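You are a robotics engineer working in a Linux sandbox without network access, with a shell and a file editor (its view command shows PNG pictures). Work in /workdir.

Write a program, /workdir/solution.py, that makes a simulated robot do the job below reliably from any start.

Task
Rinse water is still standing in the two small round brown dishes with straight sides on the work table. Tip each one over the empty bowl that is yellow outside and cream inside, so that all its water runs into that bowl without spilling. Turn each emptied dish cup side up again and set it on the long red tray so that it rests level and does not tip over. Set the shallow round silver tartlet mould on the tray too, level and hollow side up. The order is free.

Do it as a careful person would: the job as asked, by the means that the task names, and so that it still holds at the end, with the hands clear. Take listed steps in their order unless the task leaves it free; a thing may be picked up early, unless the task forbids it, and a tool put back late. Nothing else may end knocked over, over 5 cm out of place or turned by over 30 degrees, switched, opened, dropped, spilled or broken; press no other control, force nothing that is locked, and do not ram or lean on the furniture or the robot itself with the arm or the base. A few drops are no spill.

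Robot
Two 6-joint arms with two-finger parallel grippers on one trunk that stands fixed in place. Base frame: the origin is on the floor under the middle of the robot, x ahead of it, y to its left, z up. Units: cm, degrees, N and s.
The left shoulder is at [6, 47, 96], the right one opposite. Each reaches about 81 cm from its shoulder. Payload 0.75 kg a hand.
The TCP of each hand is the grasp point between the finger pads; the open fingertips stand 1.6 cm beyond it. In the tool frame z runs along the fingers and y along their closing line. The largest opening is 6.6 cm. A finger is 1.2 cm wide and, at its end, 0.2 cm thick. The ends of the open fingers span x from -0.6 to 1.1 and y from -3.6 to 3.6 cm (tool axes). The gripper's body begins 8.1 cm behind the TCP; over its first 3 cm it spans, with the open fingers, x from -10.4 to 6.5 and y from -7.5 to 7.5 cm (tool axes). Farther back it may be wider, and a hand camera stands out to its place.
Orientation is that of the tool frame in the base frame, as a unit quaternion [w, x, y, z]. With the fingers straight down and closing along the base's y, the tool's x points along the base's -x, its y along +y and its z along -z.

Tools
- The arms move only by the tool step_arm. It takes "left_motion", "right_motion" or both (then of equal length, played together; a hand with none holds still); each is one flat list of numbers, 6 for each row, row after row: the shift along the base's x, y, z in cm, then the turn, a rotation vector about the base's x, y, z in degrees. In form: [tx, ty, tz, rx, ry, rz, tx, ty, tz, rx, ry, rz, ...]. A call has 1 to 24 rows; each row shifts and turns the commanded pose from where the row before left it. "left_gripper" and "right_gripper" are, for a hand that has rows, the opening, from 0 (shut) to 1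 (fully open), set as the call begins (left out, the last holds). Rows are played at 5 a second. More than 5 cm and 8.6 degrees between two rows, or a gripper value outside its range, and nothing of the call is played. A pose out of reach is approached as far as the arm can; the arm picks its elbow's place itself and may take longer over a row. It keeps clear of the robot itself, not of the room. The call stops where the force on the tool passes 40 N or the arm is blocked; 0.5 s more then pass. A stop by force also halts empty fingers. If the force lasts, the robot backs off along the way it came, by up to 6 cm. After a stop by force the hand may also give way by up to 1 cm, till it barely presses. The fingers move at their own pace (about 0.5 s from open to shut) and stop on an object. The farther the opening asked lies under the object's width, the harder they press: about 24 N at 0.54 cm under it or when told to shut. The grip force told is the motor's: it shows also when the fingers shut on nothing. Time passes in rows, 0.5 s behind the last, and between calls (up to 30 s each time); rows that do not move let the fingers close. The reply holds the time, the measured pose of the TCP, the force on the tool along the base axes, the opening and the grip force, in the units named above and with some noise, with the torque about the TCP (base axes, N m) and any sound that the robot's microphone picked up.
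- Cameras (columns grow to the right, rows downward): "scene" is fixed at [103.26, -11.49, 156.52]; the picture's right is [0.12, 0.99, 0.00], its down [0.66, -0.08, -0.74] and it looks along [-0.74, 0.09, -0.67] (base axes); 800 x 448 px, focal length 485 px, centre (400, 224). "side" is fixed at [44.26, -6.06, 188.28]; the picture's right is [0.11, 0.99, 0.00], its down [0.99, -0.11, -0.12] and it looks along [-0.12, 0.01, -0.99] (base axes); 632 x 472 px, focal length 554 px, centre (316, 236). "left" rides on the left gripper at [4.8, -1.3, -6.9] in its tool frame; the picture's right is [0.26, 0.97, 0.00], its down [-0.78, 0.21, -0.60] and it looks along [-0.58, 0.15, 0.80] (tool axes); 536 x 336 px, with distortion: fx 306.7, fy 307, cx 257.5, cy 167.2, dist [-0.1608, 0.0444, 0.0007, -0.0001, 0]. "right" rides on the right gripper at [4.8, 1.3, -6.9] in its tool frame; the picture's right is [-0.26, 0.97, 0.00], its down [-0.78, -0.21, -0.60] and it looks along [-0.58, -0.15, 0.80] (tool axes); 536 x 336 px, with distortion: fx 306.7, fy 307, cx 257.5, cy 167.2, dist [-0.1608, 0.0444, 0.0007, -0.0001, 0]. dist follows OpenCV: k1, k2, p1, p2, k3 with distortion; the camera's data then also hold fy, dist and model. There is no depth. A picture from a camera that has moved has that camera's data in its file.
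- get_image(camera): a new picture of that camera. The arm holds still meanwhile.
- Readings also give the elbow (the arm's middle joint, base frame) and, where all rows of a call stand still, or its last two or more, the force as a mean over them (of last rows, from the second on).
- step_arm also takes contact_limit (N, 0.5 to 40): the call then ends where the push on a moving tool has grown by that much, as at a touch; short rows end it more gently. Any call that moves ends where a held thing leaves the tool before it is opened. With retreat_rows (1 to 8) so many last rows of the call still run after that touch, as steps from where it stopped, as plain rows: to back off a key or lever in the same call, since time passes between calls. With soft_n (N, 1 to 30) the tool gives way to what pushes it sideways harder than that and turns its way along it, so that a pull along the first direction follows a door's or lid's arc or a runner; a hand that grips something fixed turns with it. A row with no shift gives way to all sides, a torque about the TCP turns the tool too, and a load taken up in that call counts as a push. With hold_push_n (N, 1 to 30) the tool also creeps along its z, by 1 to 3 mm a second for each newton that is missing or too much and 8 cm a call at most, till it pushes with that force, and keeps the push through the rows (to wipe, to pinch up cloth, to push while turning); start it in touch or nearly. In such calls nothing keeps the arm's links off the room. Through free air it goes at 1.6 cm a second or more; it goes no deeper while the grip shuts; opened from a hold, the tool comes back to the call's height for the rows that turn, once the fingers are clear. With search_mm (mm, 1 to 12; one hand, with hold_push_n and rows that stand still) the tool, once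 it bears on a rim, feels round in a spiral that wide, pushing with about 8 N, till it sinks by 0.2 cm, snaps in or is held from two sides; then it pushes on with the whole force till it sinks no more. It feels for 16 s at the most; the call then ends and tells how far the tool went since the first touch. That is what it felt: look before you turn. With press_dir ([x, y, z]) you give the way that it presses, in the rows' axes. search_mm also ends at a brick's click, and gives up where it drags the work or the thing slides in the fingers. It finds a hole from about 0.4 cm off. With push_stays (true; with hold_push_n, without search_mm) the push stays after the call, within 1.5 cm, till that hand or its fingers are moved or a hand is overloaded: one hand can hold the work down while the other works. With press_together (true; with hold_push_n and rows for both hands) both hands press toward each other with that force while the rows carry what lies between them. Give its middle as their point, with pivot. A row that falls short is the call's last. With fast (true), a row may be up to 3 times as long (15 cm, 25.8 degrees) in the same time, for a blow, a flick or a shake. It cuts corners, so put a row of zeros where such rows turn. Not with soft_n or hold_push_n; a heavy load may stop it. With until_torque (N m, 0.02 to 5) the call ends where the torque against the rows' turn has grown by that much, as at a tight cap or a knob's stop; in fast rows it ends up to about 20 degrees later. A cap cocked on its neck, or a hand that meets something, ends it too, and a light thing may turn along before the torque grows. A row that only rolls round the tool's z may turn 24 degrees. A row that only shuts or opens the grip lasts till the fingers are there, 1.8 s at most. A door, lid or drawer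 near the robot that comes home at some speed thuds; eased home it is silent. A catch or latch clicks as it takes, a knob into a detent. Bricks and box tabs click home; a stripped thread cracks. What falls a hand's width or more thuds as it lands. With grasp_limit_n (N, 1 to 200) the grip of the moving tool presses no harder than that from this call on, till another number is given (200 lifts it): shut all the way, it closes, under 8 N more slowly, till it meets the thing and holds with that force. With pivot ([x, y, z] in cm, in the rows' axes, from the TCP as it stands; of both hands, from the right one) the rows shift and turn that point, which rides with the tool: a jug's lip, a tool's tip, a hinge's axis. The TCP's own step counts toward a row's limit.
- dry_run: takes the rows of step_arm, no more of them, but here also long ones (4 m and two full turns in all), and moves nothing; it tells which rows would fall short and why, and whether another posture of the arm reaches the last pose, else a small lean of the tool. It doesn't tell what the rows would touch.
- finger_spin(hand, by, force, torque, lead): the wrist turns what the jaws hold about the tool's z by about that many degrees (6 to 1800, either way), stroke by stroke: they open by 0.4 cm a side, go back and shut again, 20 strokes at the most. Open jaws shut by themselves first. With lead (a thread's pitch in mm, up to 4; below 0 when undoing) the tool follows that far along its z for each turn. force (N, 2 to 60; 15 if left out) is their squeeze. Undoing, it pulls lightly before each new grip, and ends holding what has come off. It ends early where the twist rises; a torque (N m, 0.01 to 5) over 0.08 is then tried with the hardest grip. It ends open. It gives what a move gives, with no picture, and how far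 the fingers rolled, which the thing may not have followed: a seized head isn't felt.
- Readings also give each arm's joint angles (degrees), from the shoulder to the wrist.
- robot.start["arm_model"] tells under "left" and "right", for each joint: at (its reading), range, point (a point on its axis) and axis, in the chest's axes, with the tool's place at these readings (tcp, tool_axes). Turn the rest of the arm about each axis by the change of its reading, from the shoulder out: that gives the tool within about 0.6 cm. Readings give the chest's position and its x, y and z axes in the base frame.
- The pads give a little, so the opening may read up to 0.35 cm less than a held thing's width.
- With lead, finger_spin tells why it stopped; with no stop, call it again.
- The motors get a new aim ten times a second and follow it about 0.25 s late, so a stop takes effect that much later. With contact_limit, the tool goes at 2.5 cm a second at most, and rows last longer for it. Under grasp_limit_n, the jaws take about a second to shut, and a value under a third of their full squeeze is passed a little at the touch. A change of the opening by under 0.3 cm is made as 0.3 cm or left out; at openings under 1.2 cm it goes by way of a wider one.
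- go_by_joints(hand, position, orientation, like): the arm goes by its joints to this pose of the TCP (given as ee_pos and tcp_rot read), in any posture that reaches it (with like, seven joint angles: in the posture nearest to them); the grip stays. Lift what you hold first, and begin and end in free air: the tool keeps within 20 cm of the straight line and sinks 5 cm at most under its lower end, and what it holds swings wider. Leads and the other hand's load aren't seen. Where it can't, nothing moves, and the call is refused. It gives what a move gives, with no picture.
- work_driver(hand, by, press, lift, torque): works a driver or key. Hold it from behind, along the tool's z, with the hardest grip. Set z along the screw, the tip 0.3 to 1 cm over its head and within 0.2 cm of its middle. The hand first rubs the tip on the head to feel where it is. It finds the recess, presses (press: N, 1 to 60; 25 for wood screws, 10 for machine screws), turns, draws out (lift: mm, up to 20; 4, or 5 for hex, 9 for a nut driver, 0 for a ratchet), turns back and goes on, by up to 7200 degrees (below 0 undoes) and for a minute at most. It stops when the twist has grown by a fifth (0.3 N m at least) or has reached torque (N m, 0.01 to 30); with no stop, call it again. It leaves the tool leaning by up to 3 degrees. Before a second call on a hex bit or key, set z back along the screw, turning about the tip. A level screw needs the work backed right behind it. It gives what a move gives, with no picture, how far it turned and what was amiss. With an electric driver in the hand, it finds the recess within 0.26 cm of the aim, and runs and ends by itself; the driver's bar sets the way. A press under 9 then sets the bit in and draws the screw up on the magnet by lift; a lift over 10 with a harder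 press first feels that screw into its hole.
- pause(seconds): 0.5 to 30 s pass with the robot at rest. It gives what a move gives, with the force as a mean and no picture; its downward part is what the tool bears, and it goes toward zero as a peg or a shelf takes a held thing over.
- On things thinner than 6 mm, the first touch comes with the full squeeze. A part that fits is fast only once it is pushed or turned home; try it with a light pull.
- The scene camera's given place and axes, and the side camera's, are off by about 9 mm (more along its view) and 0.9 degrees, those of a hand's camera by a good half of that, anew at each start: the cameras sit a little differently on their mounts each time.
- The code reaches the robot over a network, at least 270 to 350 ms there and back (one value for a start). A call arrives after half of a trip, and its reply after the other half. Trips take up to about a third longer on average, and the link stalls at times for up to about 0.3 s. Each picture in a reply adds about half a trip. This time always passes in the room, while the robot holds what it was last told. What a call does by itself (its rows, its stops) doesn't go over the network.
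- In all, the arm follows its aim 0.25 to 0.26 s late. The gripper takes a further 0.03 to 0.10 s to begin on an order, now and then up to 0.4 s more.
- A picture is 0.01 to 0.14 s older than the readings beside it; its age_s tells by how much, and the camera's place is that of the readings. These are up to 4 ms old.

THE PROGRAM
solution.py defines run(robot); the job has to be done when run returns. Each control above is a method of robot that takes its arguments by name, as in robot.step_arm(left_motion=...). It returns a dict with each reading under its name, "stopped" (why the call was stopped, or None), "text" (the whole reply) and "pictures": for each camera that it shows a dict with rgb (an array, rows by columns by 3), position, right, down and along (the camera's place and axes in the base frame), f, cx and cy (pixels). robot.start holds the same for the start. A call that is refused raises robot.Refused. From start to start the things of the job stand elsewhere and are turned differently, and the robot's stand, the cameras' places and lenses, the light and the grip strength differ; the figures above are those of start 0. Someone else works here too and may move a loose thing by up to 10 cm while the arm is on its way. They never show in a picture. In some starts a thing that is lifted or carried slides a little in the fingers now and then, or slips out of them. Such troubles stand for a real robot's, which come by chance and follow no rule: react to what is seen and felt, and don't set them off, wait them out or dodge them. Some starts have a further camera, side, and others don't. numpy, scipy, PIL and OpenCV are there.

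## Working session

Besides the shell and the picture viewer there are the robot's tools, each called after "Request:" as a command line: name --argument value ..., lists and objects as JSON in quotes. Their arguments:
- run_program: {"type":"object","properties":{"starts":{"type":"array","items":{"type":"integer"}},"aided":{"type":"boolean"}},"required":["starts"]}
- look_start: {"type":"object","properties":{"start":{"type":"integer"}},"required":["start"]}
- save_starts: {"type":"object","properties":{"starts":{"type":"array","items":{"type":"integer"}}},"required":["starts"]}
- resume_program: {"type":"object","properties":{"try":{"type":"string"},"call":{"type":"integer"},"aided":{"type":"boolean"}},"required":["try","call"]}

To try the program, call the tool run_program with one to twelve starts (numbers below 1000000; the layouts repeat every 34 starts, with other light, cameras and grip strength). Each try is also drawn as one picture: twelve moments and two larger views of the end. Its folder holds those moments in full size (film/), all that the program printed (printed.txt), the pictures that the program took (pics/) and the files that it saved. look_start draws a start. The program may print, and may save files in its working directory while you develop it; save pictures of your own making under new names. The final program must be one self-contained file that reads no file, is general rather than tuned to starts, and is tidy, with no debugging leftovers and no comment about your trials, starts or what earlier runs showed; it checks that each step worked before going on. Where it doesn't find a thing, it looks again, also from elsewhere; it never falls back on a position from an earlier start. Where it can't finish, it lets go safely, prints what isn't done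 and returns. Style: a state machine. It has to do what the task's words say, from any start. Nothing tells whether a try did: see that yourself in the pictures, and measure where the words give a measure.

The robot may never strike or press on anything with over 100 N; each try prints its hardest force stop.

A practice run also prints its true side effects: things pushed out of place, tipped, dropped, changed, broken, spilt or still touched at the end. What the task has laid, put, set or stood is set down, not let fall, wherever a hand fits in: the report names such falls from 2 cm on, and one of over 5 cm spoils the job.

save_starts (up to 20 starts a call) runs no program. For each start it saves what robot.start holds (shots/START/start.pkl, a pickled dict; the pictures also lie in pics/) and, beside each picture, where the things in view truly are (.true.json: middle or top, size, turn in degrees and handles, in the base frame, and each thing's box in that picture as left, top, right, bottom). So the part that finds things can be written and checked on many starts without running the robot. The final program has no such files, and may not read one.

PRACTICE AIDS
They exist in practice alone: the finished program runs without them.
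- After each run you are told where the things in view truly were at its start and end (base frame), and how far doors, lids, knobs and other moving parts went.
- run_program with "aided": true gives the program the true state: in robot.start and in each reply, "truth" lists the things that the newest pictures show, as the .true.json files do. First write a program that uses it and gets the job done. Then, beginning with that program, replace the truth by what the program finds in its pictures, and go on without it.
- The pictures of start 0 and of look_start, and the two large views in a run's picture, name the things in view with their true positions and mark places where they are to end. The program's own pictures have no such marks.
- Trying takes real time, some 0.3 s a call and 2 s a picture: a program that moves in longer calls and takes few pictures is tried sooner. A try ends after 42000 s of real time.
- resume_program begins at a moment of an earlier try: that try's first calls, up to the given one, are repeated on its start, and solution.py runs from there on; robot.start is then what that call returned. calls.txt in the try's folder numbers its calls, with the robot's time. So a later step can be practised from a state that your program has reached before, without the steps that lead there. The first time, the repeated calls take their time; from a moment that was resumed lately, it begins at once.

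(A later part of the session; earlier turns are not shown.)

```bash
cd /workdir; cat src/a_head.py; cat src/d_arm.py
```

```text
"""Empty two dishes into a bowl and set them, with a tartlet mould, on a tray.

The fixed cameras find the things, a hand camera measures each one from close by,
and the hand pinches it at its rim. Lengths are in cm and angles in degrees.
"""
from dataclasses import dataclass, field
from functools import cached_property
from itertools import product

import cv2
import numpy as np
from scipy.ndimage import map_coordinates, maximum_filter
from scipy.spatial.transform import Rotation, Slerp

UP = np.array([0.0, 0.0, 1.0])
FLAT = np.array([1.0, 1.0, 0.0])
TABLE_Z = 80.0
WORK_AREA = ((22.0, 80.0), (-72.0, 72.0))


@dataclass(frozen=True)
class Shape:
    """A round vessel: outer and inner radius of its rim, radius of its foot, height, and the edge match it needs."""
    name: str
    rim: float
    mouth: float
    foot: float
    height: float
    least_match: float


DISH = Shape("dish", 4.07, 3.74, 3.7, 4.2, 1.15)
MOULD = Shape("mould", 4.55, 4.45, 3.35, 1.9, 1.25)
BOWL = Shape("bowl", 7.0, 6.6, 3.5, 6.1, 1.3)
TRAY_HALF = np.array([25.0, 9.5])
TRAY_RIM = 2.8
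TRAY_FLOOR = 0.4

FINGER_OUTLINE = np.array([[1.26, 1.5, -1.0], [0.83, 0.05, 1.6], [-0.14, 0.0, 1.38], [-0.87, 0.1, -1.0]])
PAD = np.array([0.35, 0.0, 0.3])
TIP_Z = 1.6
FULL_GAP = 6.6
ROWS_PER_SECOND = 5
ROWS_PER_CALL = 24
HOME_JOINTS = [-45.0, -20.0, 0.0, 108.0, 0.0, 92.0, 0.0]

WANTED = {BOWL: 1, DISH: 2, MOULD: 1}
PINCHES = {DISH: (4.0, 3.78, 1.45), MOULD: (25.0, 4.65, -0.55)}  # the wall's flare, the pads' radius and depth
LEANS = {DISH: (22.0, 32.0), MOULD: (0.0,)}
PICK_GAPS = {DISH: 4.4, MOULD: 2.0}
STANDOFFS = {DISH: 4.2, MOULD: 1.8}
LOOK_DISTANCE = {DISH: 19.0, MOULD: 21.0, BOWL: 27.0}
SLIDES = np.arange(0.0, 3.1, 0.6)
CARRY_HEIGHT = 2.3
SAG = ((35.0, 50.0, 58.0, 70.0), (1.3, 1.9, 3.0, 3.3))  # reaches, and how far the tool may hang below its aim at each
MARGIN = 1.8
LEVEL = 12.0
FULL_TILT = 110.0
POUR_TILTS = (0.0, 24.0, 45.0, 70.0, 90.0, FULL_TILT)
LIP_HEIGHTS = (6.2, 3.7, 2.1, 1.9, 2.8, 4.2)  # over the bowl's rim, at each of these tilts
LIP_AHEAD = 2.0  # of the bowl's middle, since water also runs back along the outer wall
YAWS = np.arange(-180.0, 180.0, 10.0)
IMPOSSIBLE = 100.0


# ---------------------------------------------------------------- geometry

def unit(v):
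    return v / np.maximum(np.linalg.norm(v, axis=-1, keepdims=True), 1e-9)


def heading(degrees):
    a = np.radians(degrees)
    return np.stack([np.cos(a), np.sin(a), np.zeros_like(a)], -1)


def bearing(v):
    return np.degrees(np.arctan2(v[..., 1], v[..., 0]))


def wrap(degrees):
    return (degrees + 180.0) % 360.0 - 180.0


def flat_distance(a, b):
    return np.linalg.norm((a - b)[..., :2], axis=-1)


def turn(rotation_vector):
    flat = Rotation.from_rotvec(np.reshape(rotation_vector, (-1, 3)), degrees=True).as_matrix()
    return flat.reshape(np.shape(rotation_vector) + (3,))


def turn_vector(matrix):
    return Rotation.from_matrix(matrix).as_rotvec(degrees=True)


def angle_between(a, b):
    return np.degrees(np.arccos(np.clip(np.sum(unit(a) * unit(b), -1), -1.0, 1.0)))


def shortest_turn(a, b):
    """The rotation that takes direction a to direction b."""
    return turn(unit(np.cross(a, b)) * angle_between(a, b))


def circle(count):
    return heading(np.arange(count) * 360.0 / count)


def maximise(score, guess, spread, rounds, samples=240):
    """Cross-entropy search; score rates a whole batch of parameter rows at once."""
    rng = np.random.default_rng(0)
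    guess, spread = np.array(guess, float), np.array(spread, float)
    for _ in range(rounds):
        batch = guess + spread * rng.normal(size=(samples, len(guess)))
        batch[0] = guess
        elite = batch[np.argsort(-score(batch))[:samples // 12]]
        guess, spread = elite.mean(0), 0.3 * spread + 0.7 * elite.std(0)
    return guess


@dataclass(frozen=True)
class Pose:
    """A position and a rotation matrix, or arrays of them."""
    p: np.ndarray
    r: np.ndarray = field(default_factory=lambda: np.eye(3))

    def __matmul__(self, other):
        return Pose(self.p + (self.r @ other.p[..., None])[..., 0], self.r @ other.r)

    def __getitem__(self, index):
        return Pose(self.p[index], np.broadcast_to(self.r, self.p.shape + (3,))[index])

    def inverse(self):
        return Pose(-self.r.T @ self.p, self.r.T)

    def apply(self, points):
        return points @ self.r.T + self.p

    def shifted(self, step):
        return Pose(self.p + step, self.r)

    @property
    def axis(self):
        return self.r[..., 2]

    @property
    def tilt(self):
        return float(angle_between(self.axis, UP))


FINGERS_DOWN = Pose(np.zeros(3), np.diag([-1.0, 1.0, -1.0]))


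def upright(point, yaw):
    """Level poses at these points, with their x axes on these bearings."""
    yaw = np.asarray(yaw, float)
    return Pose(point + 0 * heading(yaw), turn(yaw[..., None] * UP))


def stack(poses):
    return Pose(np.array([pose.p for pose in poses]), np.array([pose.r for pose in poses]))


def between(a, b, count):
    """Evenly spaced poses from just after a up to b."""
    shares = np.arange(1, count + 1) / count
    turns = turn(shares[:, None] * turn_vector(b.r @ a.r.T))
    return [Pose(a.p + s * (b.p - a.p), t @ a.r) for s, t in zip(shares, turns)]


# ---------------------------------------------------------------- the arms

class Halted(Exception):
    """A move was stopped, or a step did not have the result it should."""


class Dropped(Halted):
    """The thing is not, or no longer, in the fingers."""


def burden(value, easy, limit):
    """A cost that begins at the easy value and becomes prohibitive at the limit."""
    share = np.maximum((value - easy) / (limit - easy), 0.0)
    return share ** 2 + IMPOSSIBLE * (share > 1)


class Arm:
    """One arm: its readings, its last command, and what is known of its errors."""

    def __init__(self, robot, side):
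        self.robot, self.side = robot, side
        model = robot.start["arm_model"][side]
        shoulder, elbow, wrist = (np.array(model["point"][i]) for i in (1, 3, 5))
        self.shoulder = robot.start["chest position"] + shoulder @ np.array(robot.start["chest axes"])
        self.upper, self.fore = np.linalg.norm(elbow - shoulder), np.linalg.norm(wrist - elbow)
        self.hand = np.linalg.norm(model["tcp"] - wrist)
        self.lean = np.zeros(3)
        self.mount, self.mount_match = np.zeros(3), 0.0
        self.read(robot.start)
        self.command = self.reading
        picture = robot.start["pictures"][side]
        self.lens = self.reading.inverse().apply(np.array(picture["position"]))
        self.gaze = unit(np.array(picture["along"]) - 0.17 * np.array(picture["down"])) @ self.reading.r

    def read(self, reply):
        w, x, y, z = reply[f"{self.side}_tcp_rot"]
        self.reading = Pose(np.array(reply[f"{self.side}_ee_pos"], float), Rotation.from_quat([x, y, z, w]).as_matrix())
        self.gap = reply[f"{self.side}_finger_gap"]
        self.force = np.array(reply[f"{self.side}_wrist_force"], float)

    def swing(self, point):
        """How the arm's plane is turned when the tool is at this point."""
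        return turn(bearing(point - self.shoulder) * UP)

    def leaned(self, pose, sign=1.0):
        """A pose of the motors with the lean that the hand camera has shown; that lean turns with the arm's plane."""
        return Pose(pose.p, turn(sign * self.swing(pose.p) @ self.lean) @ pose.r)

    @property
    def tool(self):
        return self.leaned(self.reading)

    @property
    def aim(self):
        return self.leaned(self.command)

    @property
    def home(self):
        """A pose beside the table's work area, out of the cameras' and the other arm's way."""
        yaw = 45.0 * np.sign(self.shoulder[1])
        return upright(self.shoulder + 25 * heading(yaw) + 12 * UP, yaw) @ FINGERS_DOWN

    @property
    def parked(self):
        return np.linalg.norm(self.tool.p - self.home.p) < 5.0

    def sag(self, points):
        return np.interp(flat_distance(points, self.shoulder), *SAG)

    def learn_lean(self, pose):
        """Take most of a level vessel's seeming lean for the hand's own; returns the vessel's pose seen anew."""
        before = self.tool
        self.lean = self.lean + 0.75 * turn_vector(shortest_turn(pose.axis, UP)) @ self.swing(before.p)
        return self.tool @ before.inverse() @ pose

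    def strain(self, poses):
        """How near tool poses bring the arm to its reach, its joint stops and a straight wrist."""
        z = poses.axis
        span = poses.p - self.hand * z - self.shoulder
        length, out = np.linalg.norm(span, axis=-1), unit(span * FLAT)
        upper, fore = self.upper, self.fore
        slope = angle_between(span, UP)
        at_shoulder, at_wrist = (np.degrees(np.arccos(np.clip((a * a + length ** 2 - b * b) / (2 * a * length), -1, 1)))
                                 for a, b in ((upper, fore), (fore, upper)))
        pitch = np.radians(slope + at_wrist)[..., None]
        forearm = np.sin(pitch) * out + np.cos(pitch) * UP
        hinge = unit(np.cross(forearm, z))
        bend = angle_between(forearm, z)
        return (2 * burden(length, upper + fore - 7.5, upper + fore - 1.2) + burden(flat_distance(span, 0 * UP), 21.0, 15.0)
                + 2 * burden(slope - at_shoulder, 62.0, 79.0) + burden(bend, 28.0, 14.0) + burden(bend, 110.0, 122.0)
                + burden(angle_between(hinge, np.cross(UP, out)), 100.0, 160.0)
                + burden(angle_between(hinge, poses.r[..., 1]), 100.0, 160.0) + burden(abs(bearing(out)), 90.0, 120.0))

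    def follow(self, waypoints, speed=16.0, turn_speed=36.0, gap=None, rest=0):
        """Take the tool through the waypoints at an even pace, then hold still for some rows."""
        poses = [self.command]
        if waypoints:
            path = stack([self.command] + [self.leaned(waypoint, -1.0) for waypoint in waypoints])
            turns = Rotation.from_matrix(path.r)
            seconds = np.maximum(np.linalg.norm(np.diff(path.p, axis=0), axis=1) / speed,
                                 np.degrees((turns[1:] * turns[:-1].inv()).magnitude()) / turn_speed)
            times = np.r_[0.0, np.cumsum(seconds + 1e-6)]
            ticks = np.linspace(0.0, times[-1], int(np.ceil(times[-1] * ROWS_PER_SECOND)) + 1)[1:]
            points = np.transpose([np.interp(ticks, times, column) for column in path.p.T])
            poses += map(Pose, points, Slerp(times, turns)(ticks).as_matrix())
        poses += [poses[-1]] * rest
        for first in range(0, len(poses) - 1, ROWS_PER_CALL):
            self.play(poses[first:first + ROWS_PER_CALL + 1], gap)

    def play(self, poses, gap):
        rows = [np.r_[b.p - a.p, turn_vector(b.r @ a.r.T)] for a, b in zip(poses, poses[1:])]
        order = {f"{self.side}_motion": np.ravel(rows).tolist()}
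        if gap is not None:
            order[f"{self.side}_gripper"] = gap / FULL_GAP
        reply = self.robot.step_arm(**order)
        self.read(reply)
        self.command = poses[-1]
        if reply["stopped"] or "out of reach" in reply["text"] or np.linalg.norm(self.reading.p - poses[-1].p) > 5.0:
            self.command = self.reading
            reason = reply["stopped"] or f"the {self.side} arm fell short of its aim"
            raise (Dropped if "left the tool" in reason else Halted)(reason)

    def go_home_by_joints(self):
        x, y, z, w = Rotation.from_matrix(self.home.r).as_quat().tolist()
        self.read(self.robot.go_by_joints(hand=self.side, position=self.home.p.tolist(), orientation=[w, x, y, z],
                                          like=HOME_JOINTS))
        self.command = self.reading

    def nudge(self, step, speed=4.0, gap=None):
        self.follow([self.aim.shifted(step)], speed, gap=gap, rest=2)

    def feel_down(self, deepest):
        """Sink in small steps till the tool bears on something; returns whether that happened above deepest."""
        heights, pushes = [self.tool.p[2]], [self.force[2]]
        while pushes[-1] < 12.0:
            if len(heights) > 2 and heights[-3] - heights[-1] < 0.22 and pushes[-1] > max(pushes[-3] + 3.0, 8.0):
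                break
            if heights[-1] < deepest or len(heights) > 30:
                return False
            self.nudge(-0.3 * UP)
            heights.append(self.tool.p[2])
            pushes.append(self.force[2])
        return True

    def set_gap(self, gap):
        self.follow([], gap=gap, rest=5)

    def look(self):
        """A picture from the hand camera, with the camera's place corrected and the fingers masked."""
        picture = self.robot.get_image(camera=self.side)["pictures"][self.side]
        if self.gap > FULL_GAP - 0.2 and self.mount_match < 0.6:
            error, match = mount_error(View(picture), self.reading, self.gap)
            if match > max(self.mount_match, 0.4):
                self.mount, self.mount_match = error, match
        view = View(picture, self.reading.r @ self.mount)
        correction = self.tool @ self.reading.inverse()
        view.origin, view.axes = correction.apply(view.origin), view.axes @ correction.r.T
        view.mask_fingers(self.tool, self.gap)
        return view

    def viewpoint(self, rotation, point, distance):
        """The tool pose with this rotation from which the point shows between the open fingers."""
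        return Pose(point - rotation @ (self.lens + distance * self.gaze), rotation)


# ---------------------------------------------------------------- planning

def hand_points(gap):
    """Points on the outside of the fingers, the rail, the camera brackets and the wrist (tool frame)."""
    fingers = [(x, side * (gap / 2 + thick), z) for x in (-0.7, 1.2) for side in (-1, 1)
               for thick, z in ((0.1, TIP_Z), (1.5, -1.0), (3.0, -3.5))]
    body = [*product((-3, 3), (-7.5, -3.5, 0, 3.5, 7.5), (-8.1, -11.1)), *product((-10.4, -6.5), (-3, 3), (-8.1, -12)),
            *product((6.5,), (-3, 3), (-5.6, -9)), *product((-4.5, 4.5), (-4.5, 4.5), (-16, -22))]
    return np.array(fingers + body, float)


def hull_points(shape):
    return np.vstack([shape.rim * circle(12), shape.foot * circle(12) - shape.height * UP, [-shape.height * UP]])


def beyond_tray(tray, points):
    """How far points lie outside the tray's rim, seen from above (negative inside it)."""
    return (abs(tray.inverse().apply(points)[..., :2]) - TRAY_HALF).max(-1)


def clearance(poses, points, things, tray):
    """The least distance from points that ride with the poses to the things and the tray's rim."""
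    placed = np.einsum("...ij,kj->...ki", poses.r, points) + poses.p[..., None, :]
    gaps = np.full(placed.shape[:-1], 10.0)
    if tray is not None:
        gaps = np.maximum(abs(beyond_tray(tray, placed) + 0.6) - 0.6, placed[..., 2] - TABLE_Z - TRAY_RIM)
    for thing in things:
        aside = flat_distance(placed, thing.centre) - thing.shape.rim
        gaps = np.minimum(gaps, np.maximum(aside, placed[..., 2] - thing.centre[2]))
    return gaps.min(-1)


def rim_grip(shape, side, lean):
    """The tool's pose, in a vessel's frame, that pinches its wall on the +x side.

    The fingers follow the wall's flare and lean along it; side tells which finger is outside.
    """
    flare, radius, depth = PINCHES[shape]
    rotation = turn([0.0, flare, 0.0]) @ turn(-90.0 * side * UP) @ FINGERS_DOWN.r @ turn([0.0, -lean, 0.0])
    return Pose(np.array([radius, 0.0, -depth]) - rotation @ PAD, rotation)


class Planner:
    """Rates the ways in which one arm can take, tip and set down one thing among the others."""

    def __init__(self, arm, thing, scene):
        self.arm, self.thing, self.scene = arm, thing, scene
        self.others = [t for t in scene.things if t is not thing]

    def effort(self, tools, gap, others=None):
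        room = clearance(tools, hand_points(gap), self.others if others is None else others, self.scene.tray)
        return self.arm.strain(tools) + np.minimum(burden(room, 2.2, 0.0), 10 - 5 * np.minimum(room, 0))

    def overhang(self, tools):
        """A mild cost for a wrist that leans away from its shoulder, toward the rest of the table."""
        return (angle_between(tools.axis * FLAT, (tools.p - self.arm.shoulder) * FLAT) / 90.0) ** 2

    def pouring(self, yaw, tilt, spare=0.0):
        """A dish's pose when it is tipped away from the fingers, low over the bowl, with spare height for the arm's sag."""
        bowl = self.scene.bowl.centre
        spare = max(spare, self.arm.sag(bowl) * (1.0 - tilt / POUR_TILTS[1]), 0.0)
        lip = upright(bowl + (np.interp(tilt, POUR_TILTS, LIP_HEIGHTS) + spare) * UP, yaw)
        return lip @ Pose(np.array([-LIP_AHEAD, 0.0, 0.0]), turn([0.0, -tilt, 0.0])) @ Pose(np.array([DISH.rim, 0.0, 0.0]))

    def pick(self, grip):
        """The cost and the bearing of the best place on the rim to take the thing by."""
        tools = upright(self.thing.centre, YAWS) @ grip
        gap = PICK_GAPS[self.thing.shape]
        sight = self.arm.viewpoint(tools.r, self.thing.centre, LOOK_DISTANCE[self.thing.shape])
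        cost = (self.effort(tools, gap) + self.effort(tools.shifted(-4.0 * tools.axis), gap)
                + self.effort(sight, FULL_GAP) + self.overhang(tools))
        return cost.min(), YAWS[cost.argmin()]

    def pour(self, grip):
        """The cost and the bearing of the best way to tip the dish over the bowl."""
        others = [t for t in self.others if t.shape is not BOWL]
        path = [self.pouring(YAWS, tilt) @ grip for tilt in np.linspace(0.0, FULL_TILT, 8)]
        cost = np.max([self.effort(tools, 0.7, others) for tools in path], 0) + self.overhang(path[0])
        cost += burden(np.min([tools.p[:, 0] - self.arm.hand * tools.axis[:, 0] for tools in path], 0), 24.0, 0.0) * 4
        return cost.min(), YAWS[cost.argmin()]

    def place(self, grip):
        """The cost and the pose of the best free place on the tray."""
        shape, tray = self.thing.shape, self.scene.tray
        end = TRAY_HALF[0] - shape.rim - 3.0
        spots = np.array([(u, v, TRAY_FLOOR + shape.height) for u in np.linspace(-end, end, 36) for v in (-1.5, 0, 1.5)])
        liked = np.sign(tray.inverse().apply(self.arm.shoulder)[0]) * (end if shape is MOULD else 7.0)
        cost = 0.06 * abs(spots[:, 0] - liked) + 0.25 * abs(spots[:, 1])
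        spots = tray.apply(spots)
        for other in self.others:
            cost += burden(flat_distance(spots, other.centre) - shape.rim - other.shape.rim, 3.5, 1.5)
        poses = upright(spots[:, None], YAWS)
        tools = poses @ grip
        sights = self.arm.viewpoint(tools.r, poses.p, LOOK_DISTANCE[shape])
        cost = (cost[:, None] + self.effort(tools, PICK_GAPS[shape]) + self.overhang(tools)
                + np.maximum(self.arm.strain(tools.shifted(5 * UP)), self.arm.strain(sights)))
        return cost.min(), poses[np.unravel_index(cost.argmin(), cost.shape)]

    def route(self, goal, grip=None):
        """Waypoints to a tool pose. A held thing stays as low as the things on the way allow."""
        start = self.arm.aim
        points = hand_points(self.arm.gap)
        halfway = between(start, goal, 2)[0]
        paths = [stack([start, *between(start, middle, 18), *between(middle, goal, 18)])
                 for middle in (halfway, Pose(halfway.p, turn(180.0 * UP) @ halfway.r))]
        ground, sag = paths[0].p * FLAT, self.arm.sag(paths[0].p)
        if grip is None:
            floor = np.maximum(paths[0].p[:, 2], TABLE_Z + 12.0)
        else:
            points = np.vstack([points, grip.inverse().apply(hull_points(self.thing.shape))])
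            floor = TABLE_Z + self.thing.shape.height + CARRY_HEIGHT + grip.p[2] + sag
        apart = flat_distance(ground[:, None], ground)
        levels = floor[:, None] + np.arange(0.0, 18.0, 0.5)
        routes = []
        for path in paths:
            trials = Pose(ground[:, None] + (levels - sag[:, None])[..., None] * UP, path.r[:, None])
            blocked = clearance(trials, points, self.others, self.scene.tray) < MARGIN
            needed = np.max(np.where(blocked, levels + 0.5, floor[:, None]), 1)
            needed[[0, -1]] = np.maximum(needed[[0, -1]], path.p[[0, -1], 2])
            routes.append(Pose(ground + np.max(needed - 1.3 * apart, 1)[:, None] * UP, path.r))
        direct, detour = (self.arm.strain(route)[2:].max() for route in routes)
        return [*routes[int(direct > detour + 10.0)], goal]
```

```bash
cd /workdir; cat src/e_job.py
```

```text
# ---------------------------------------------------------------- what is on the table

@dataclass(eq=False)
class Thing:
    shape: Shape
    centre: np.ndarray
    wet: bool = False
    placed: bool = False
    lost: bool = False
    tries: int = 0
    pours: int = 0
    failed_ways: list = field(default_factory=list)
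    measured_by: set = field(default_factory=set)

    def moved_to(self, centre):
        self.centre, self.lost, self.measured_by = centre, False, set()


class Scene:
    """The things and the tray, kept up to date from the fixed cameras."""

    def __init__(self, robot):
        self.robot = robot
        pictures = robot.start["pictures"]
        self.cameras = sorted((name for name in pictures if name not in ("left", "right")),
                              key=lambda name: pictures[name]["along"][2])
        self.offsets = {}
        self.anchors = 0
        self.things, self.empty_spots, self.views, self.tray = [], [], [], None

    @property
    def bowl(self):
        return next((t for t in self.things if t.shape is BOWL), None)

    def missing(self):
        names = [shape.name for shape, count in WANTED.items()
                 if sum(t.shape is shape and not t.lost for t in self.things) < count]
        return names + ["tray"] * (self.tray is None)

    def on_tray(self, thing):
        return beyond_tray(self.tray, thing.centre) < -(thing.shape.foot + 0.8)

    def look(self, shapes=tuple(WANTED)):
        """Sightings and the tray from all fixed cameras. A camera is first brought in line with the others by the tray."""
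        sightings, trays, self.views = [], [], []
        for name in self.cameras:
            picture = self.robot.get_image(camera=name)["pictures"][name]
            view = View(picture, self.offsets.get(name, 0.0))
            tray = find_tray(view, self.tray)
            if name not in self.offsets and tray is not None:
                self.offsets[name] = trays[0].p - tray.p if trays else np.zeros(3)
                view, tray = View(picture, self.offsets[name]), tray.shifted(self.offsets[name])
            trays += [tray] * (tray is not None)
            self.views.append(view)
            sightings += find_vessels(view, shapes) if shapes else []
        if trays:
            self.tray = trays[0]
        return distinct(sightings)

    def shows(self, thing):
        """Whether the latest pictures show a thing's rim, or a good part of it, where the thing should be."""
        fits = (fit_pose(view, thing.shape, Pose(thing.centre), 0.7 * np.eye(3)[:2]) for view in self.views)
        return any(match > 1.0 and flat_distance(pose.p, thing.centre) < 3.0 for pose, match in fits)

    def taken(self, point, thing=None):
        """Whether a known thing, other than this one, stands at the point."""
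        return any(t is not thing and not t.lost and flat_distance(t.centre, point) < 5.5 for t in self.things)

    def trust(self, sighting):
        """A sighting's match over the least needed, less what a hand camera has failed to find at that spot."""
        misses = sum(flat_distance(sighting.pose.p, spot) < 4.0 for spot in self.empty_spots)
        return sighting.match / sighting.shape.least_match - 0.3 * misses

    def update(self, sightings, things=None):
        """Keep things that are seen in their place, follow those that have moved and take on new ones."""
        free = sorted((s for s in sightings if self.trust(s) > 1.0), key=self.trust, reverse=True)
        pending = list(self.things if things is None else things)
        for reach, trust in ((4.0, 1.0), (15.0, 1.2), (np.inf, 1.0)):
            for thing in [t for t in pending if t.lost or reach < np.inf]:
                near = next((s for s in free if s.shape is thing.shape and self.trust(s) > trust
                             and flat_distance(s.pose.p, thing.centre) < reach and not self.taken(s.pose.p, thing)), None)
                if near is not None:
                    free.remove(near)
                    pending.remove(thing)
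                    if thing.lost or not thing.measured_by or flat_distance(near.pose.p, thing.centre) > 2.5:
                        thing.moved_to(near.pose.p)
        for one in free if things is None else []:
            if sum(t.shape is one.shape for t in self.things) < WANTED[one.shape] and not self.taken(one.pose.p):
                self.things.append(Thing(one.shape, one.pose.p, wet=one.shape is DISH))

    def anchor(self, thing):
        """Correct the fixed cameras by a thing that a hand camera has just measured."""
        sightings = self.look()
        same = [s for s in sightings if s.shape is thing.shape
                and flat_distance(s.pose.p, thing.centre) < (3.0 if self.anchors else 8.0)]
        if same:
            self.anchors += 1
            shift = (thing.centre - same[0].pose.p) * FLAT * max(1 / self.anchors, 0.5)
            self.offsets = {name: offset + shift for name, offset in self.offsets.items()}
            self.tray = self.tray.shifted(shift)
            sightings = [Sighting(s.shape, s.pose.shifted(shift), s.match) for s in sightings if s is not same[0]]
            for other in self.things:
                if not other.measured_by:
                    other.centre = other.centre + shift
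        self.update(sightings, [t for t in self.things if t is not thing])


# ---------------------------------------------------------------- the job

class Job:
    """The state machine: each state is a method that does one step, checks it and returns the next state."""

    MOST_TRIES = 6
    MOST_TROUBLES = 14
    MOST_STEPS = 200

    def __init__(self, robot):
        self.robot = robot
        self.arms = [Arm(robot, side) for side in ("left", "right")]
        self.scene = Scene(robot)
        self.searches = self.troubles = 0
        self.arm = self.thing = self.planner = self.way = None
        self.grip = self.standing = self.spot = self.first_matches = None
        self.holding, self.tipping, self.slid = False, False, 0

    def run(self):
        state = self.survey
        for _ in range(self.MOST_STEPS):
            try:
                state = state()
            except (Halted, self.robot.Refused) as trouble:
                print(f"{state.__name__}: {trouble}")
                if self.holding and isinstance(trouble, Dropped):
                    self.note_release()
                    self.thing.lost = True
                self.troubles += 1
                state = self.recover if self.troubles < self.MOST_TROUBLES else None
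            if state is None:
                break
        self.wind_up()

    # -- helpers

    def park(self, arm):
        if arm.parked:
            return
        try:
            arm.follow(Planner(arm, None, self.scene).route(arm.home), speed=20.0)
        except Halted:
            if arm.tool.p[2] < TABLE_Z + 13.0:
                arm.nudge(6.0 * UP + 4.0 * unit((arm.shoulder - arm.tool.p) * FLAT))
            arm.go_home_by_joints()

    def measure(self, thing, rotation, reach):
        """Look at a standing thing with the hand camera until it is seen well; returns its pose and the view."""
        arm, nearest = self.arm, LOOK_DISTANCE[thing.shape]
        distance = nearest
        for _ in range(5):
            sight = arm.viewpoint(rotation, thing.centre, distance)
            if arm.strain(sight) >= IMPOSSIBLE:
                break
            arm.follow(Planner(arm, None, self.scene).route(sight), gap=FULL_GAP, rest=2)
            view = arm.look()
            found = [s for s in find_vessels(view, (thing.shape,), close=True)
                     if flat_distance(s.pose.p, thing.centre) < reach and not self.scene.taken(s.pose.p, thing)]
            if not found and distance > nearest:
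                break
            if not found:
                distance = nearest + 12.0
                continue
            best = max(found, key=lambda s: s.match - 0.06 * flat_distance(s.pose.p, thing.centre))
            pose, _ = fit_standing(view, thing.shape, best.pose, 0.6, 1.3, 3.5)
            if pose.tilt < LEVEL:
                pose = arm.learn_lean(pose)
            well_seen = distance == nearest and flat_distance(pose.p, thing.centre) < 2.5
            thing.centre, distance = np.maximum(pose.p, [-np.inf, -np.inf, TABLE_Z + thing.shape.height]), nearest
            if well_seen:
                thing.measured_by.add(arm.side)
                return pose, view
        thing.lost = True
        self.scene.empty_spots.append(thing.centre)
        raise Halted(f"the {thing.shape.name} is not where it was seen")

    def hold_matches(self):
        arm = self.arm
        pose = arm.tool @ self.grip.shifted(-SLIDES[self.slid] * UP).inverse()
        return slide_matches(arm.look(), self.thing.shape, pose, arm.tool.apply(PAD))

    def check_hold(self, firm=False):
        """Make sure that the thing is still pinched, and allow for it if it has slid down in the fingers.

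        A slide counts only if the picture shows it, and the picture taken at the grasp did not.
        Where a firm hold is needed, a long slide is trouble.
        """
        arm, shape = self.arm, self.thing.shape
        matches = self.hold_matches()
        best, gains = matches.argmax(), matches - self.first_matches
        in_sight = shape is MOULD and best == 0 and min(matches[0], self.first_matches[0]) > 1.7
        if arm.gap > 1.6 or (arm.gap < 0.08 and not in_sight):
            raise Dropped(f"the {shape.name} is not in the fingers")
        if best > self.slid and matches[best] > matches[self.slid] + 0.3 and gains[best] > gains[self.slid] + 1.0:
            self.grip, self.slid = self.grip.shifted((SLIDES[best] - SLIDES[self.slid]) * UP), best
        if firm and SLIDES[self.slid] > 1.0 and self.thing.tries < 5:
            raise Halted(f"the {shape.name} has slid to the fingertips")

    def carry(self, route):
        speed = 9.0 if self.thing.wet else 12.0
        self.arm.follow(route, speed, 2.8 * speed, rest=1)

    def route_to(self, pose):
        return self.planner.route(pose @ self.grip, self.grip)

    def pouring_spot(self):
        cost, yaw = self.planner.pour(self.grip)
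        if cost >= IMPOSSIBLE:
            raise Halted("the bowl is out of this arm's reach")
        return self.planner.pouring(yaw, 0.0)

    def tip(self, tilt, turn_speed, rest=0):
        """Turn the held dish about its lip, over the bowl, from its present tilt to this one.

        On the way down, the arm's present sag is made up for less and less; on the way back, the most it may sag.
        """
        arm, yaw = self.arm, bearing(self.spot.r[:, 0])
        now, most = (arm.aim @ self.grip.inverse()).tilt, arm.sag(self.scene.bowl.centre)
        first, last = (arm.aim.p[2] - arm.tool.p[2], 0.0) if tilt > now else (most, most)
        stages = np.linspace((now, first), (tilt, last), int(abs(tilt - now) / 4.0) + 2)[1:]
        self.tipping = True
        arm.follow([self.planner.pouring(yaw, *stage) @ self.grip for stage in stages], 8.0, turn_speed, rest=rest)
        self.tipping = tilt > 0.0

    def set_down(self, pose):
        """Lower the held thing onto what is under this pose and let go."""
        arm, goal = self.arm, pose @ self.grip
        arm.nudge((goal.p - arm.tool.p) * FLAT + (goal.p[2] + 1.3 - arm.aim.p[2]) * UP, speed=3.0)
        if not arm.feel_down(goal.p[2] - 3.0 - SLIDES[self.slid]):
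            raise Halted("nothing bears the thing where it is to stand")
        self.let_go()

    def rise(self, height):
        self.arm.nudge((self.arm.tool.p[2] + height - self.arm.aim.p[2]) * UP)

    def let_go(self):
        self.rise(0.4)
        self.note_release()
        self.arm.set_gap(PICK_GAPS[self.thing.shape])
        self.withdraw()

    def note_release(self):
        """The thing is no longer held: expect it on whatever lies under the hand."""
        centre = (self.arm.tool @ self.grip.inverse()).p
        floor = TABLE_Z + TRAY_FLOOR * (beyond_tray(self.scene.tray, centre) < 0)
        self.thing.moved_to(centre * FLAT + (floor + self.thing.shape.height) * UP)
        self.holding = self.tipping = False

    def withdraw(self):
        arm = self.arm
        arm.nudge(arm.tool.p - 5.0 * arm.tool.axis + 2.0 * UP - arm.aim.p, speed=6.0)

    # -- states

    def survey(self):
        """Look over the table and go on with whatever is left to do."""
        scene = self.scene
        scene.update(scene.look())
        if scene.missing() and self.searches < 4:
            return self.search
        if scene.tray is None:
            return None
        for thing in scene.things:
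            thing.placed = thing.placed and scene.on_tray(thing)
        bowl_known = scene.bowl is not None and not scene.bowl.lost
        todo = [t for t in scene.things if t.shape is not BOWL and not t.placed and not t.lost
                and t.tries < self.MOST_TRIES and (bowl_known or not t.wet)]
        if todo:
            self.thing = min(todo, key=lambda t: (t.tries > 3, t.shape is DISH, t is not self.thing, -t.centre[1]))
            return self.plan
        return None if all(arm.parked for arm in self.arms) else self.clear_hands

    def clear_hands(self):
        for arm in self.arms:
            self.park(arm)
        return self.survey

    def search(self):
        """Take the arms out of the cameras' way; if that is not enough, sweep the table with the hand cameras."""
        self.searches += 1
        for arm in self.arms:
            self.park(arm)
        self.scene.update(self.scene.look())
        for arm in self.arms:
            for swing, radius in ((-10.0, 30.0), (25.0, 34.0), (55.0, 36.0), (40.0, 46.0), (5.0, 42.0)):
                if not self.scene.missing():
                    break
                yaw = -swing * np.sign(arm.shoulder[1])
                arm.follow([upright(arm.shoulder + radius * heading(yaw) + 13 * UP, yaw) @ FINGERS_DOWN],
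                           gap=FULL_GAP, rest=2)
                view = arm.look()
                self.scene.update(find_vessels(view, close=True))
                if self.scene.tray is None:
                    self.scene.tray = find_tray(view)
            self.park(arm)
        return self.survey

    def plan(self):
        """Choose the arm and the grip that suit the whole way from the table to the tray."""
        thing, costs = self.thing, {}
        thing.tries += 1
        for way in product(self.arms, (-1, 1), LEANS[thing.shape]):
            arm, side, lean = way
            planner, grip = Planner(arm, thing, self.scene), rim_grip(thing.shape, side, lean)
            costs[way] = planner.pick(grip)[0] + 0.03 * lean + 0.7 * thing.failed_ways.count(way)
            if costs[way] < IMPOSSIBLE:
                costs[way] += planner.place(grip)[0] + (planner.pour(grip)[0] if thing.wet else 0.0)
        self.way = min(costs, key=costs.get)
        if costs[self.way] >= IMPOSSIBLE:
            print(f"neither arm has a way to handle the {thing.shape.name}")
            thing.tries += 2
            return self.survey
        self.arm, side, lean = self.way
        self.planner, self.grip = Planner(self.arm, thing, self.scene), rim_grip(thing.shape, side, lean)
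        for arm in self.arms:
            if arm is not self.arm:
                self.park(arm)
        return self.sight_bowl if thing.wet and self.arm.side not in self.scene.bowl.measured_by else self.approach

    def sight_bowl(self):
        """Measure the bowl with the camera of the hand that will pour into it."""
        bowl = self.scene.bowl
        self.measure(bowl, (self.planner.pouring(self.planner.pour(self.grip)[1], 0.0) @ self.grip).r, 16.0)
        self.scene.anchor(bowl)
        return self.approach

    def approach(self):
        """Measure the thing from close by, with the hand turned as it will grasp."""
        thing = self.thing
        before = thing.centre
        yaw = self.planner.pick(self.grip)[1]
        pose, _ = self.measure(thing, (upright(thing.centre, yaw) @ self.grip).r, 16.0)
        self.scene.anchor(thing)
        if flat_distance(thing.centre, before) > 3.0:
            thing.tries -= 1
            return self.plan
        lean = shortest_turn(UP, pose.axis) if pose.tilt >= LEVEL else np.eye(3)
        self.standing = Pose(pose.p, lean @ turn(yaw * UP))
        return self.line_up

    def line_up(self):
        """Bring the fingertips just above the wall, and correct their place by the hand camera."""
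        arm, shape = self.arm, self.thing.shape
        back = Pose(np.array([0.0, 0.0, -STANDOFFS[shape]]))
        goal = self.standing @ self.grip @ back
        arm.follow([goal.shifted(-3.0 * goal.axis), goal], speed=8.0, gap=max(PICK_GAPS[shape], 3.2), rest=2)
        for _ in range(3):
            pose, match = fit_standing(arm.look(), shape, self.standing, 0.5, 0.5, 1.5)
            if match < shape.least_match or np.linalg.norm(pose.p - self.standing.p) > 2.0:
                break
            self.standing = Pose(pose.p, self.standing.r)
            miss = (self.standing @ self.grip @ back).p - arm.tool.p
            if abs(miss @ goal.r[:, 1]) < 0.7:
                return self.grasp
            arm.nudge(miss)
        self.withdraw()
        raise Halted(f"the {shape.name} has left its place")

    def grasp(self):
        """Lower the fingers astride the wall and shut them. Beside the low mould, a finger feels for the table."""
        arm, shape = self.arm, self.thing.shape
        goal = self.standing @ self.grip
        arm.nudge(goal.p + 0.4 * (shape is MOULD) * UP - arm.tool.p)
        miss = goal.p - arm.tool.p
        if miss[2] < -1.0 and arm.force[2] > 12.0:
            raise Halted(f"a finger has met the {shape.name}'s rim")
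        if np.linalg.norm(miss * FLAT) > 0.35:
            arm.nudge(miss * FLAT)
        if shape is MOULD:
            arm.set_gap(PICK_GAPS[shape])
            arm.feel_down(goal.p[2] - 0.9)
        arm.set_gap(0.0)
        self.grip = self.grip.shifted((arm.tool.p[2] - goal.p[2]) * UP)
        self.holding, self.slid = True, 0
        self.first_matches = self.hold_matches()
        return self.lift

    def lift(self):
        """Lift the thing a little and see that it has come along."""
        self.rise(CARRY_HEIGHT + self.arm.sag(self.arm.tool.p))
        self.check_hold(firm=True)
        return self.toward_bowl if self.thing.wet else self.over_tray

    def toward_bowl(self):
        """Carry the dish low over the table, and check the hold before it has to clear the bowl's rim."""
        route = [w for w in self.route_to(self.pouring_spot())
                 if flat_distance((w @ self.grip.inverse()).p, self.scene.bowl.centre) > BOWL.rim + DISH.rim + 6.0]
        if route and flat_distance(route[0].p, route[-1].p) > 3.0:
            self.carry(route)
            self.check_hold(firm=True)
        return self.over_bowl

    def over_bowl(self):
        """Hold the dish over the bowl, and make sure that the bowl is still there."""
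        bowl = self.scene.bowl
        for _ in range(4):
            before, self.spot = bowl.centre, self.pouring_spot()
            self.carry(self.route_to(self.spot))
            self.check_hold(firm=True)
            self.scene.update(self.scene.look((BOWL,)), [bowl])
            if flat_distance(bowl.centre, before) > 1.0:
                continue
            if self.thing.tries < 3 and not self.scene.shows(bowl):
                raise Halted("the bowl is not to be seen under the dish")
            return self.pour
        raise Halted("the bowl does not stay in one place")

    def pour(self):
        """Tip the dish slowly about its lip, let it drain and turn it back."""
        self.tip(16.0, 16.0)
        self.check_hold(firm=True)
        self.tip(68.0, 11.0)
        self.check_hold()
        self.tip(FULL_TILT, 16.0, rest=10)
        self.thing.pours += 1
        self.thing.wet = (self.arm.tool @ self.grip.inverse()).tilt < 95.0 and self.thing.pours < 3
        self.tip(0.0, 28.0)
        self.check_hold()
        return self.over_bowl if self.thing.wet else self.over_tray

    def over_tray(self):
        """Hold the thing level over a free place on the tray, and make sure that the tray is still there."""
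        for _ in range(4):
            cost, self.spot = self.planner.place(self.grip)
            if cost >= IMPOSSIBLE:
                raise Halted("no free place on the tray is in this arm's reach")
            before = self.scene.tray
            self.carry(self.route_to(self.spot.shifted(3.5 * UP)))
            self.check_hold()
            self.scene.look(())
            if flat_distance(self.scene.tray.p, before.p) < 1.5:
                return self.place
        raise Halted("the tray does not stay in one place")

    def place(self):
        self.arm.follow([self.spot.shifted(3.0 * UP) @ self.grip], speed=4.0)
        self.set_down(self.spot)
        return self.inspect

    def inspect(self):
        """See from close by that the thing stands level on the tray's floor, and that a dish is empty."""
        thing = self.thing
        pose, view = self.measure(thing, self.arm.aim.r, 8.0)
        thing.wet = thing.pours == 1 and holds_water(view, pose)
        thing.placed = pose.tilt < LEVEL and self.scene.on_tray(thing) and not thing.wet
        return self.survey

    def recover(self):
        """After trouble: put back what is still held, or else open the fingers and rise, then look again."""
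        arm = self.arm
        if arm is None:
            return self.survey
        self.thing.failed_ways.append(self.way)
        if self.holding:
            self.check_hold()
            if self.tipping:
                self.tip(0.0, 28.0)
            if flat_distance(arm.tool.p, (self.standing @ self.grip).p) > 3.0:
                self.carry(self.route_to(self.standing.shifted(3.0 * UP)))
            self.set_down(self.standing)
        elif arm.gap < 1.7 or arm.tool.p[2] < TABLE_Z + 7.0:
            arm.set_gap(max(arm.gap, PICK_GAPS[self.thing.shape]))
            self.withdraw()
        self.park(arm)
        return self.survey

    def wind_up(self):
        """Set down what is still held, clear the hands and say what is left undone."""
        try:
            if self.holding:
                self.arm.feel_down(TABLE_Z)
                self.let_go()
            for arm in self.arms:
                self.park(arm)
        except (Halted, self.robot.Refused) as trouble:
            print(f"the hands could not be cleared: {trouble}")
        undone = [f"the {name} was not found" for name in self.scene.missing()]
        undone += [f"a {t.shape.name} is not {'emptied' if t.wet else 'on the tray'}"
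                   for t in self.scene.things if t.shape is not BOWL and not t.placed]
        print("Not done: " + "; ".join(undone) if undone else "Done: both dishes are emptied and on the tray with the mould.")


def run(robot):
    Job(robot).run()
```

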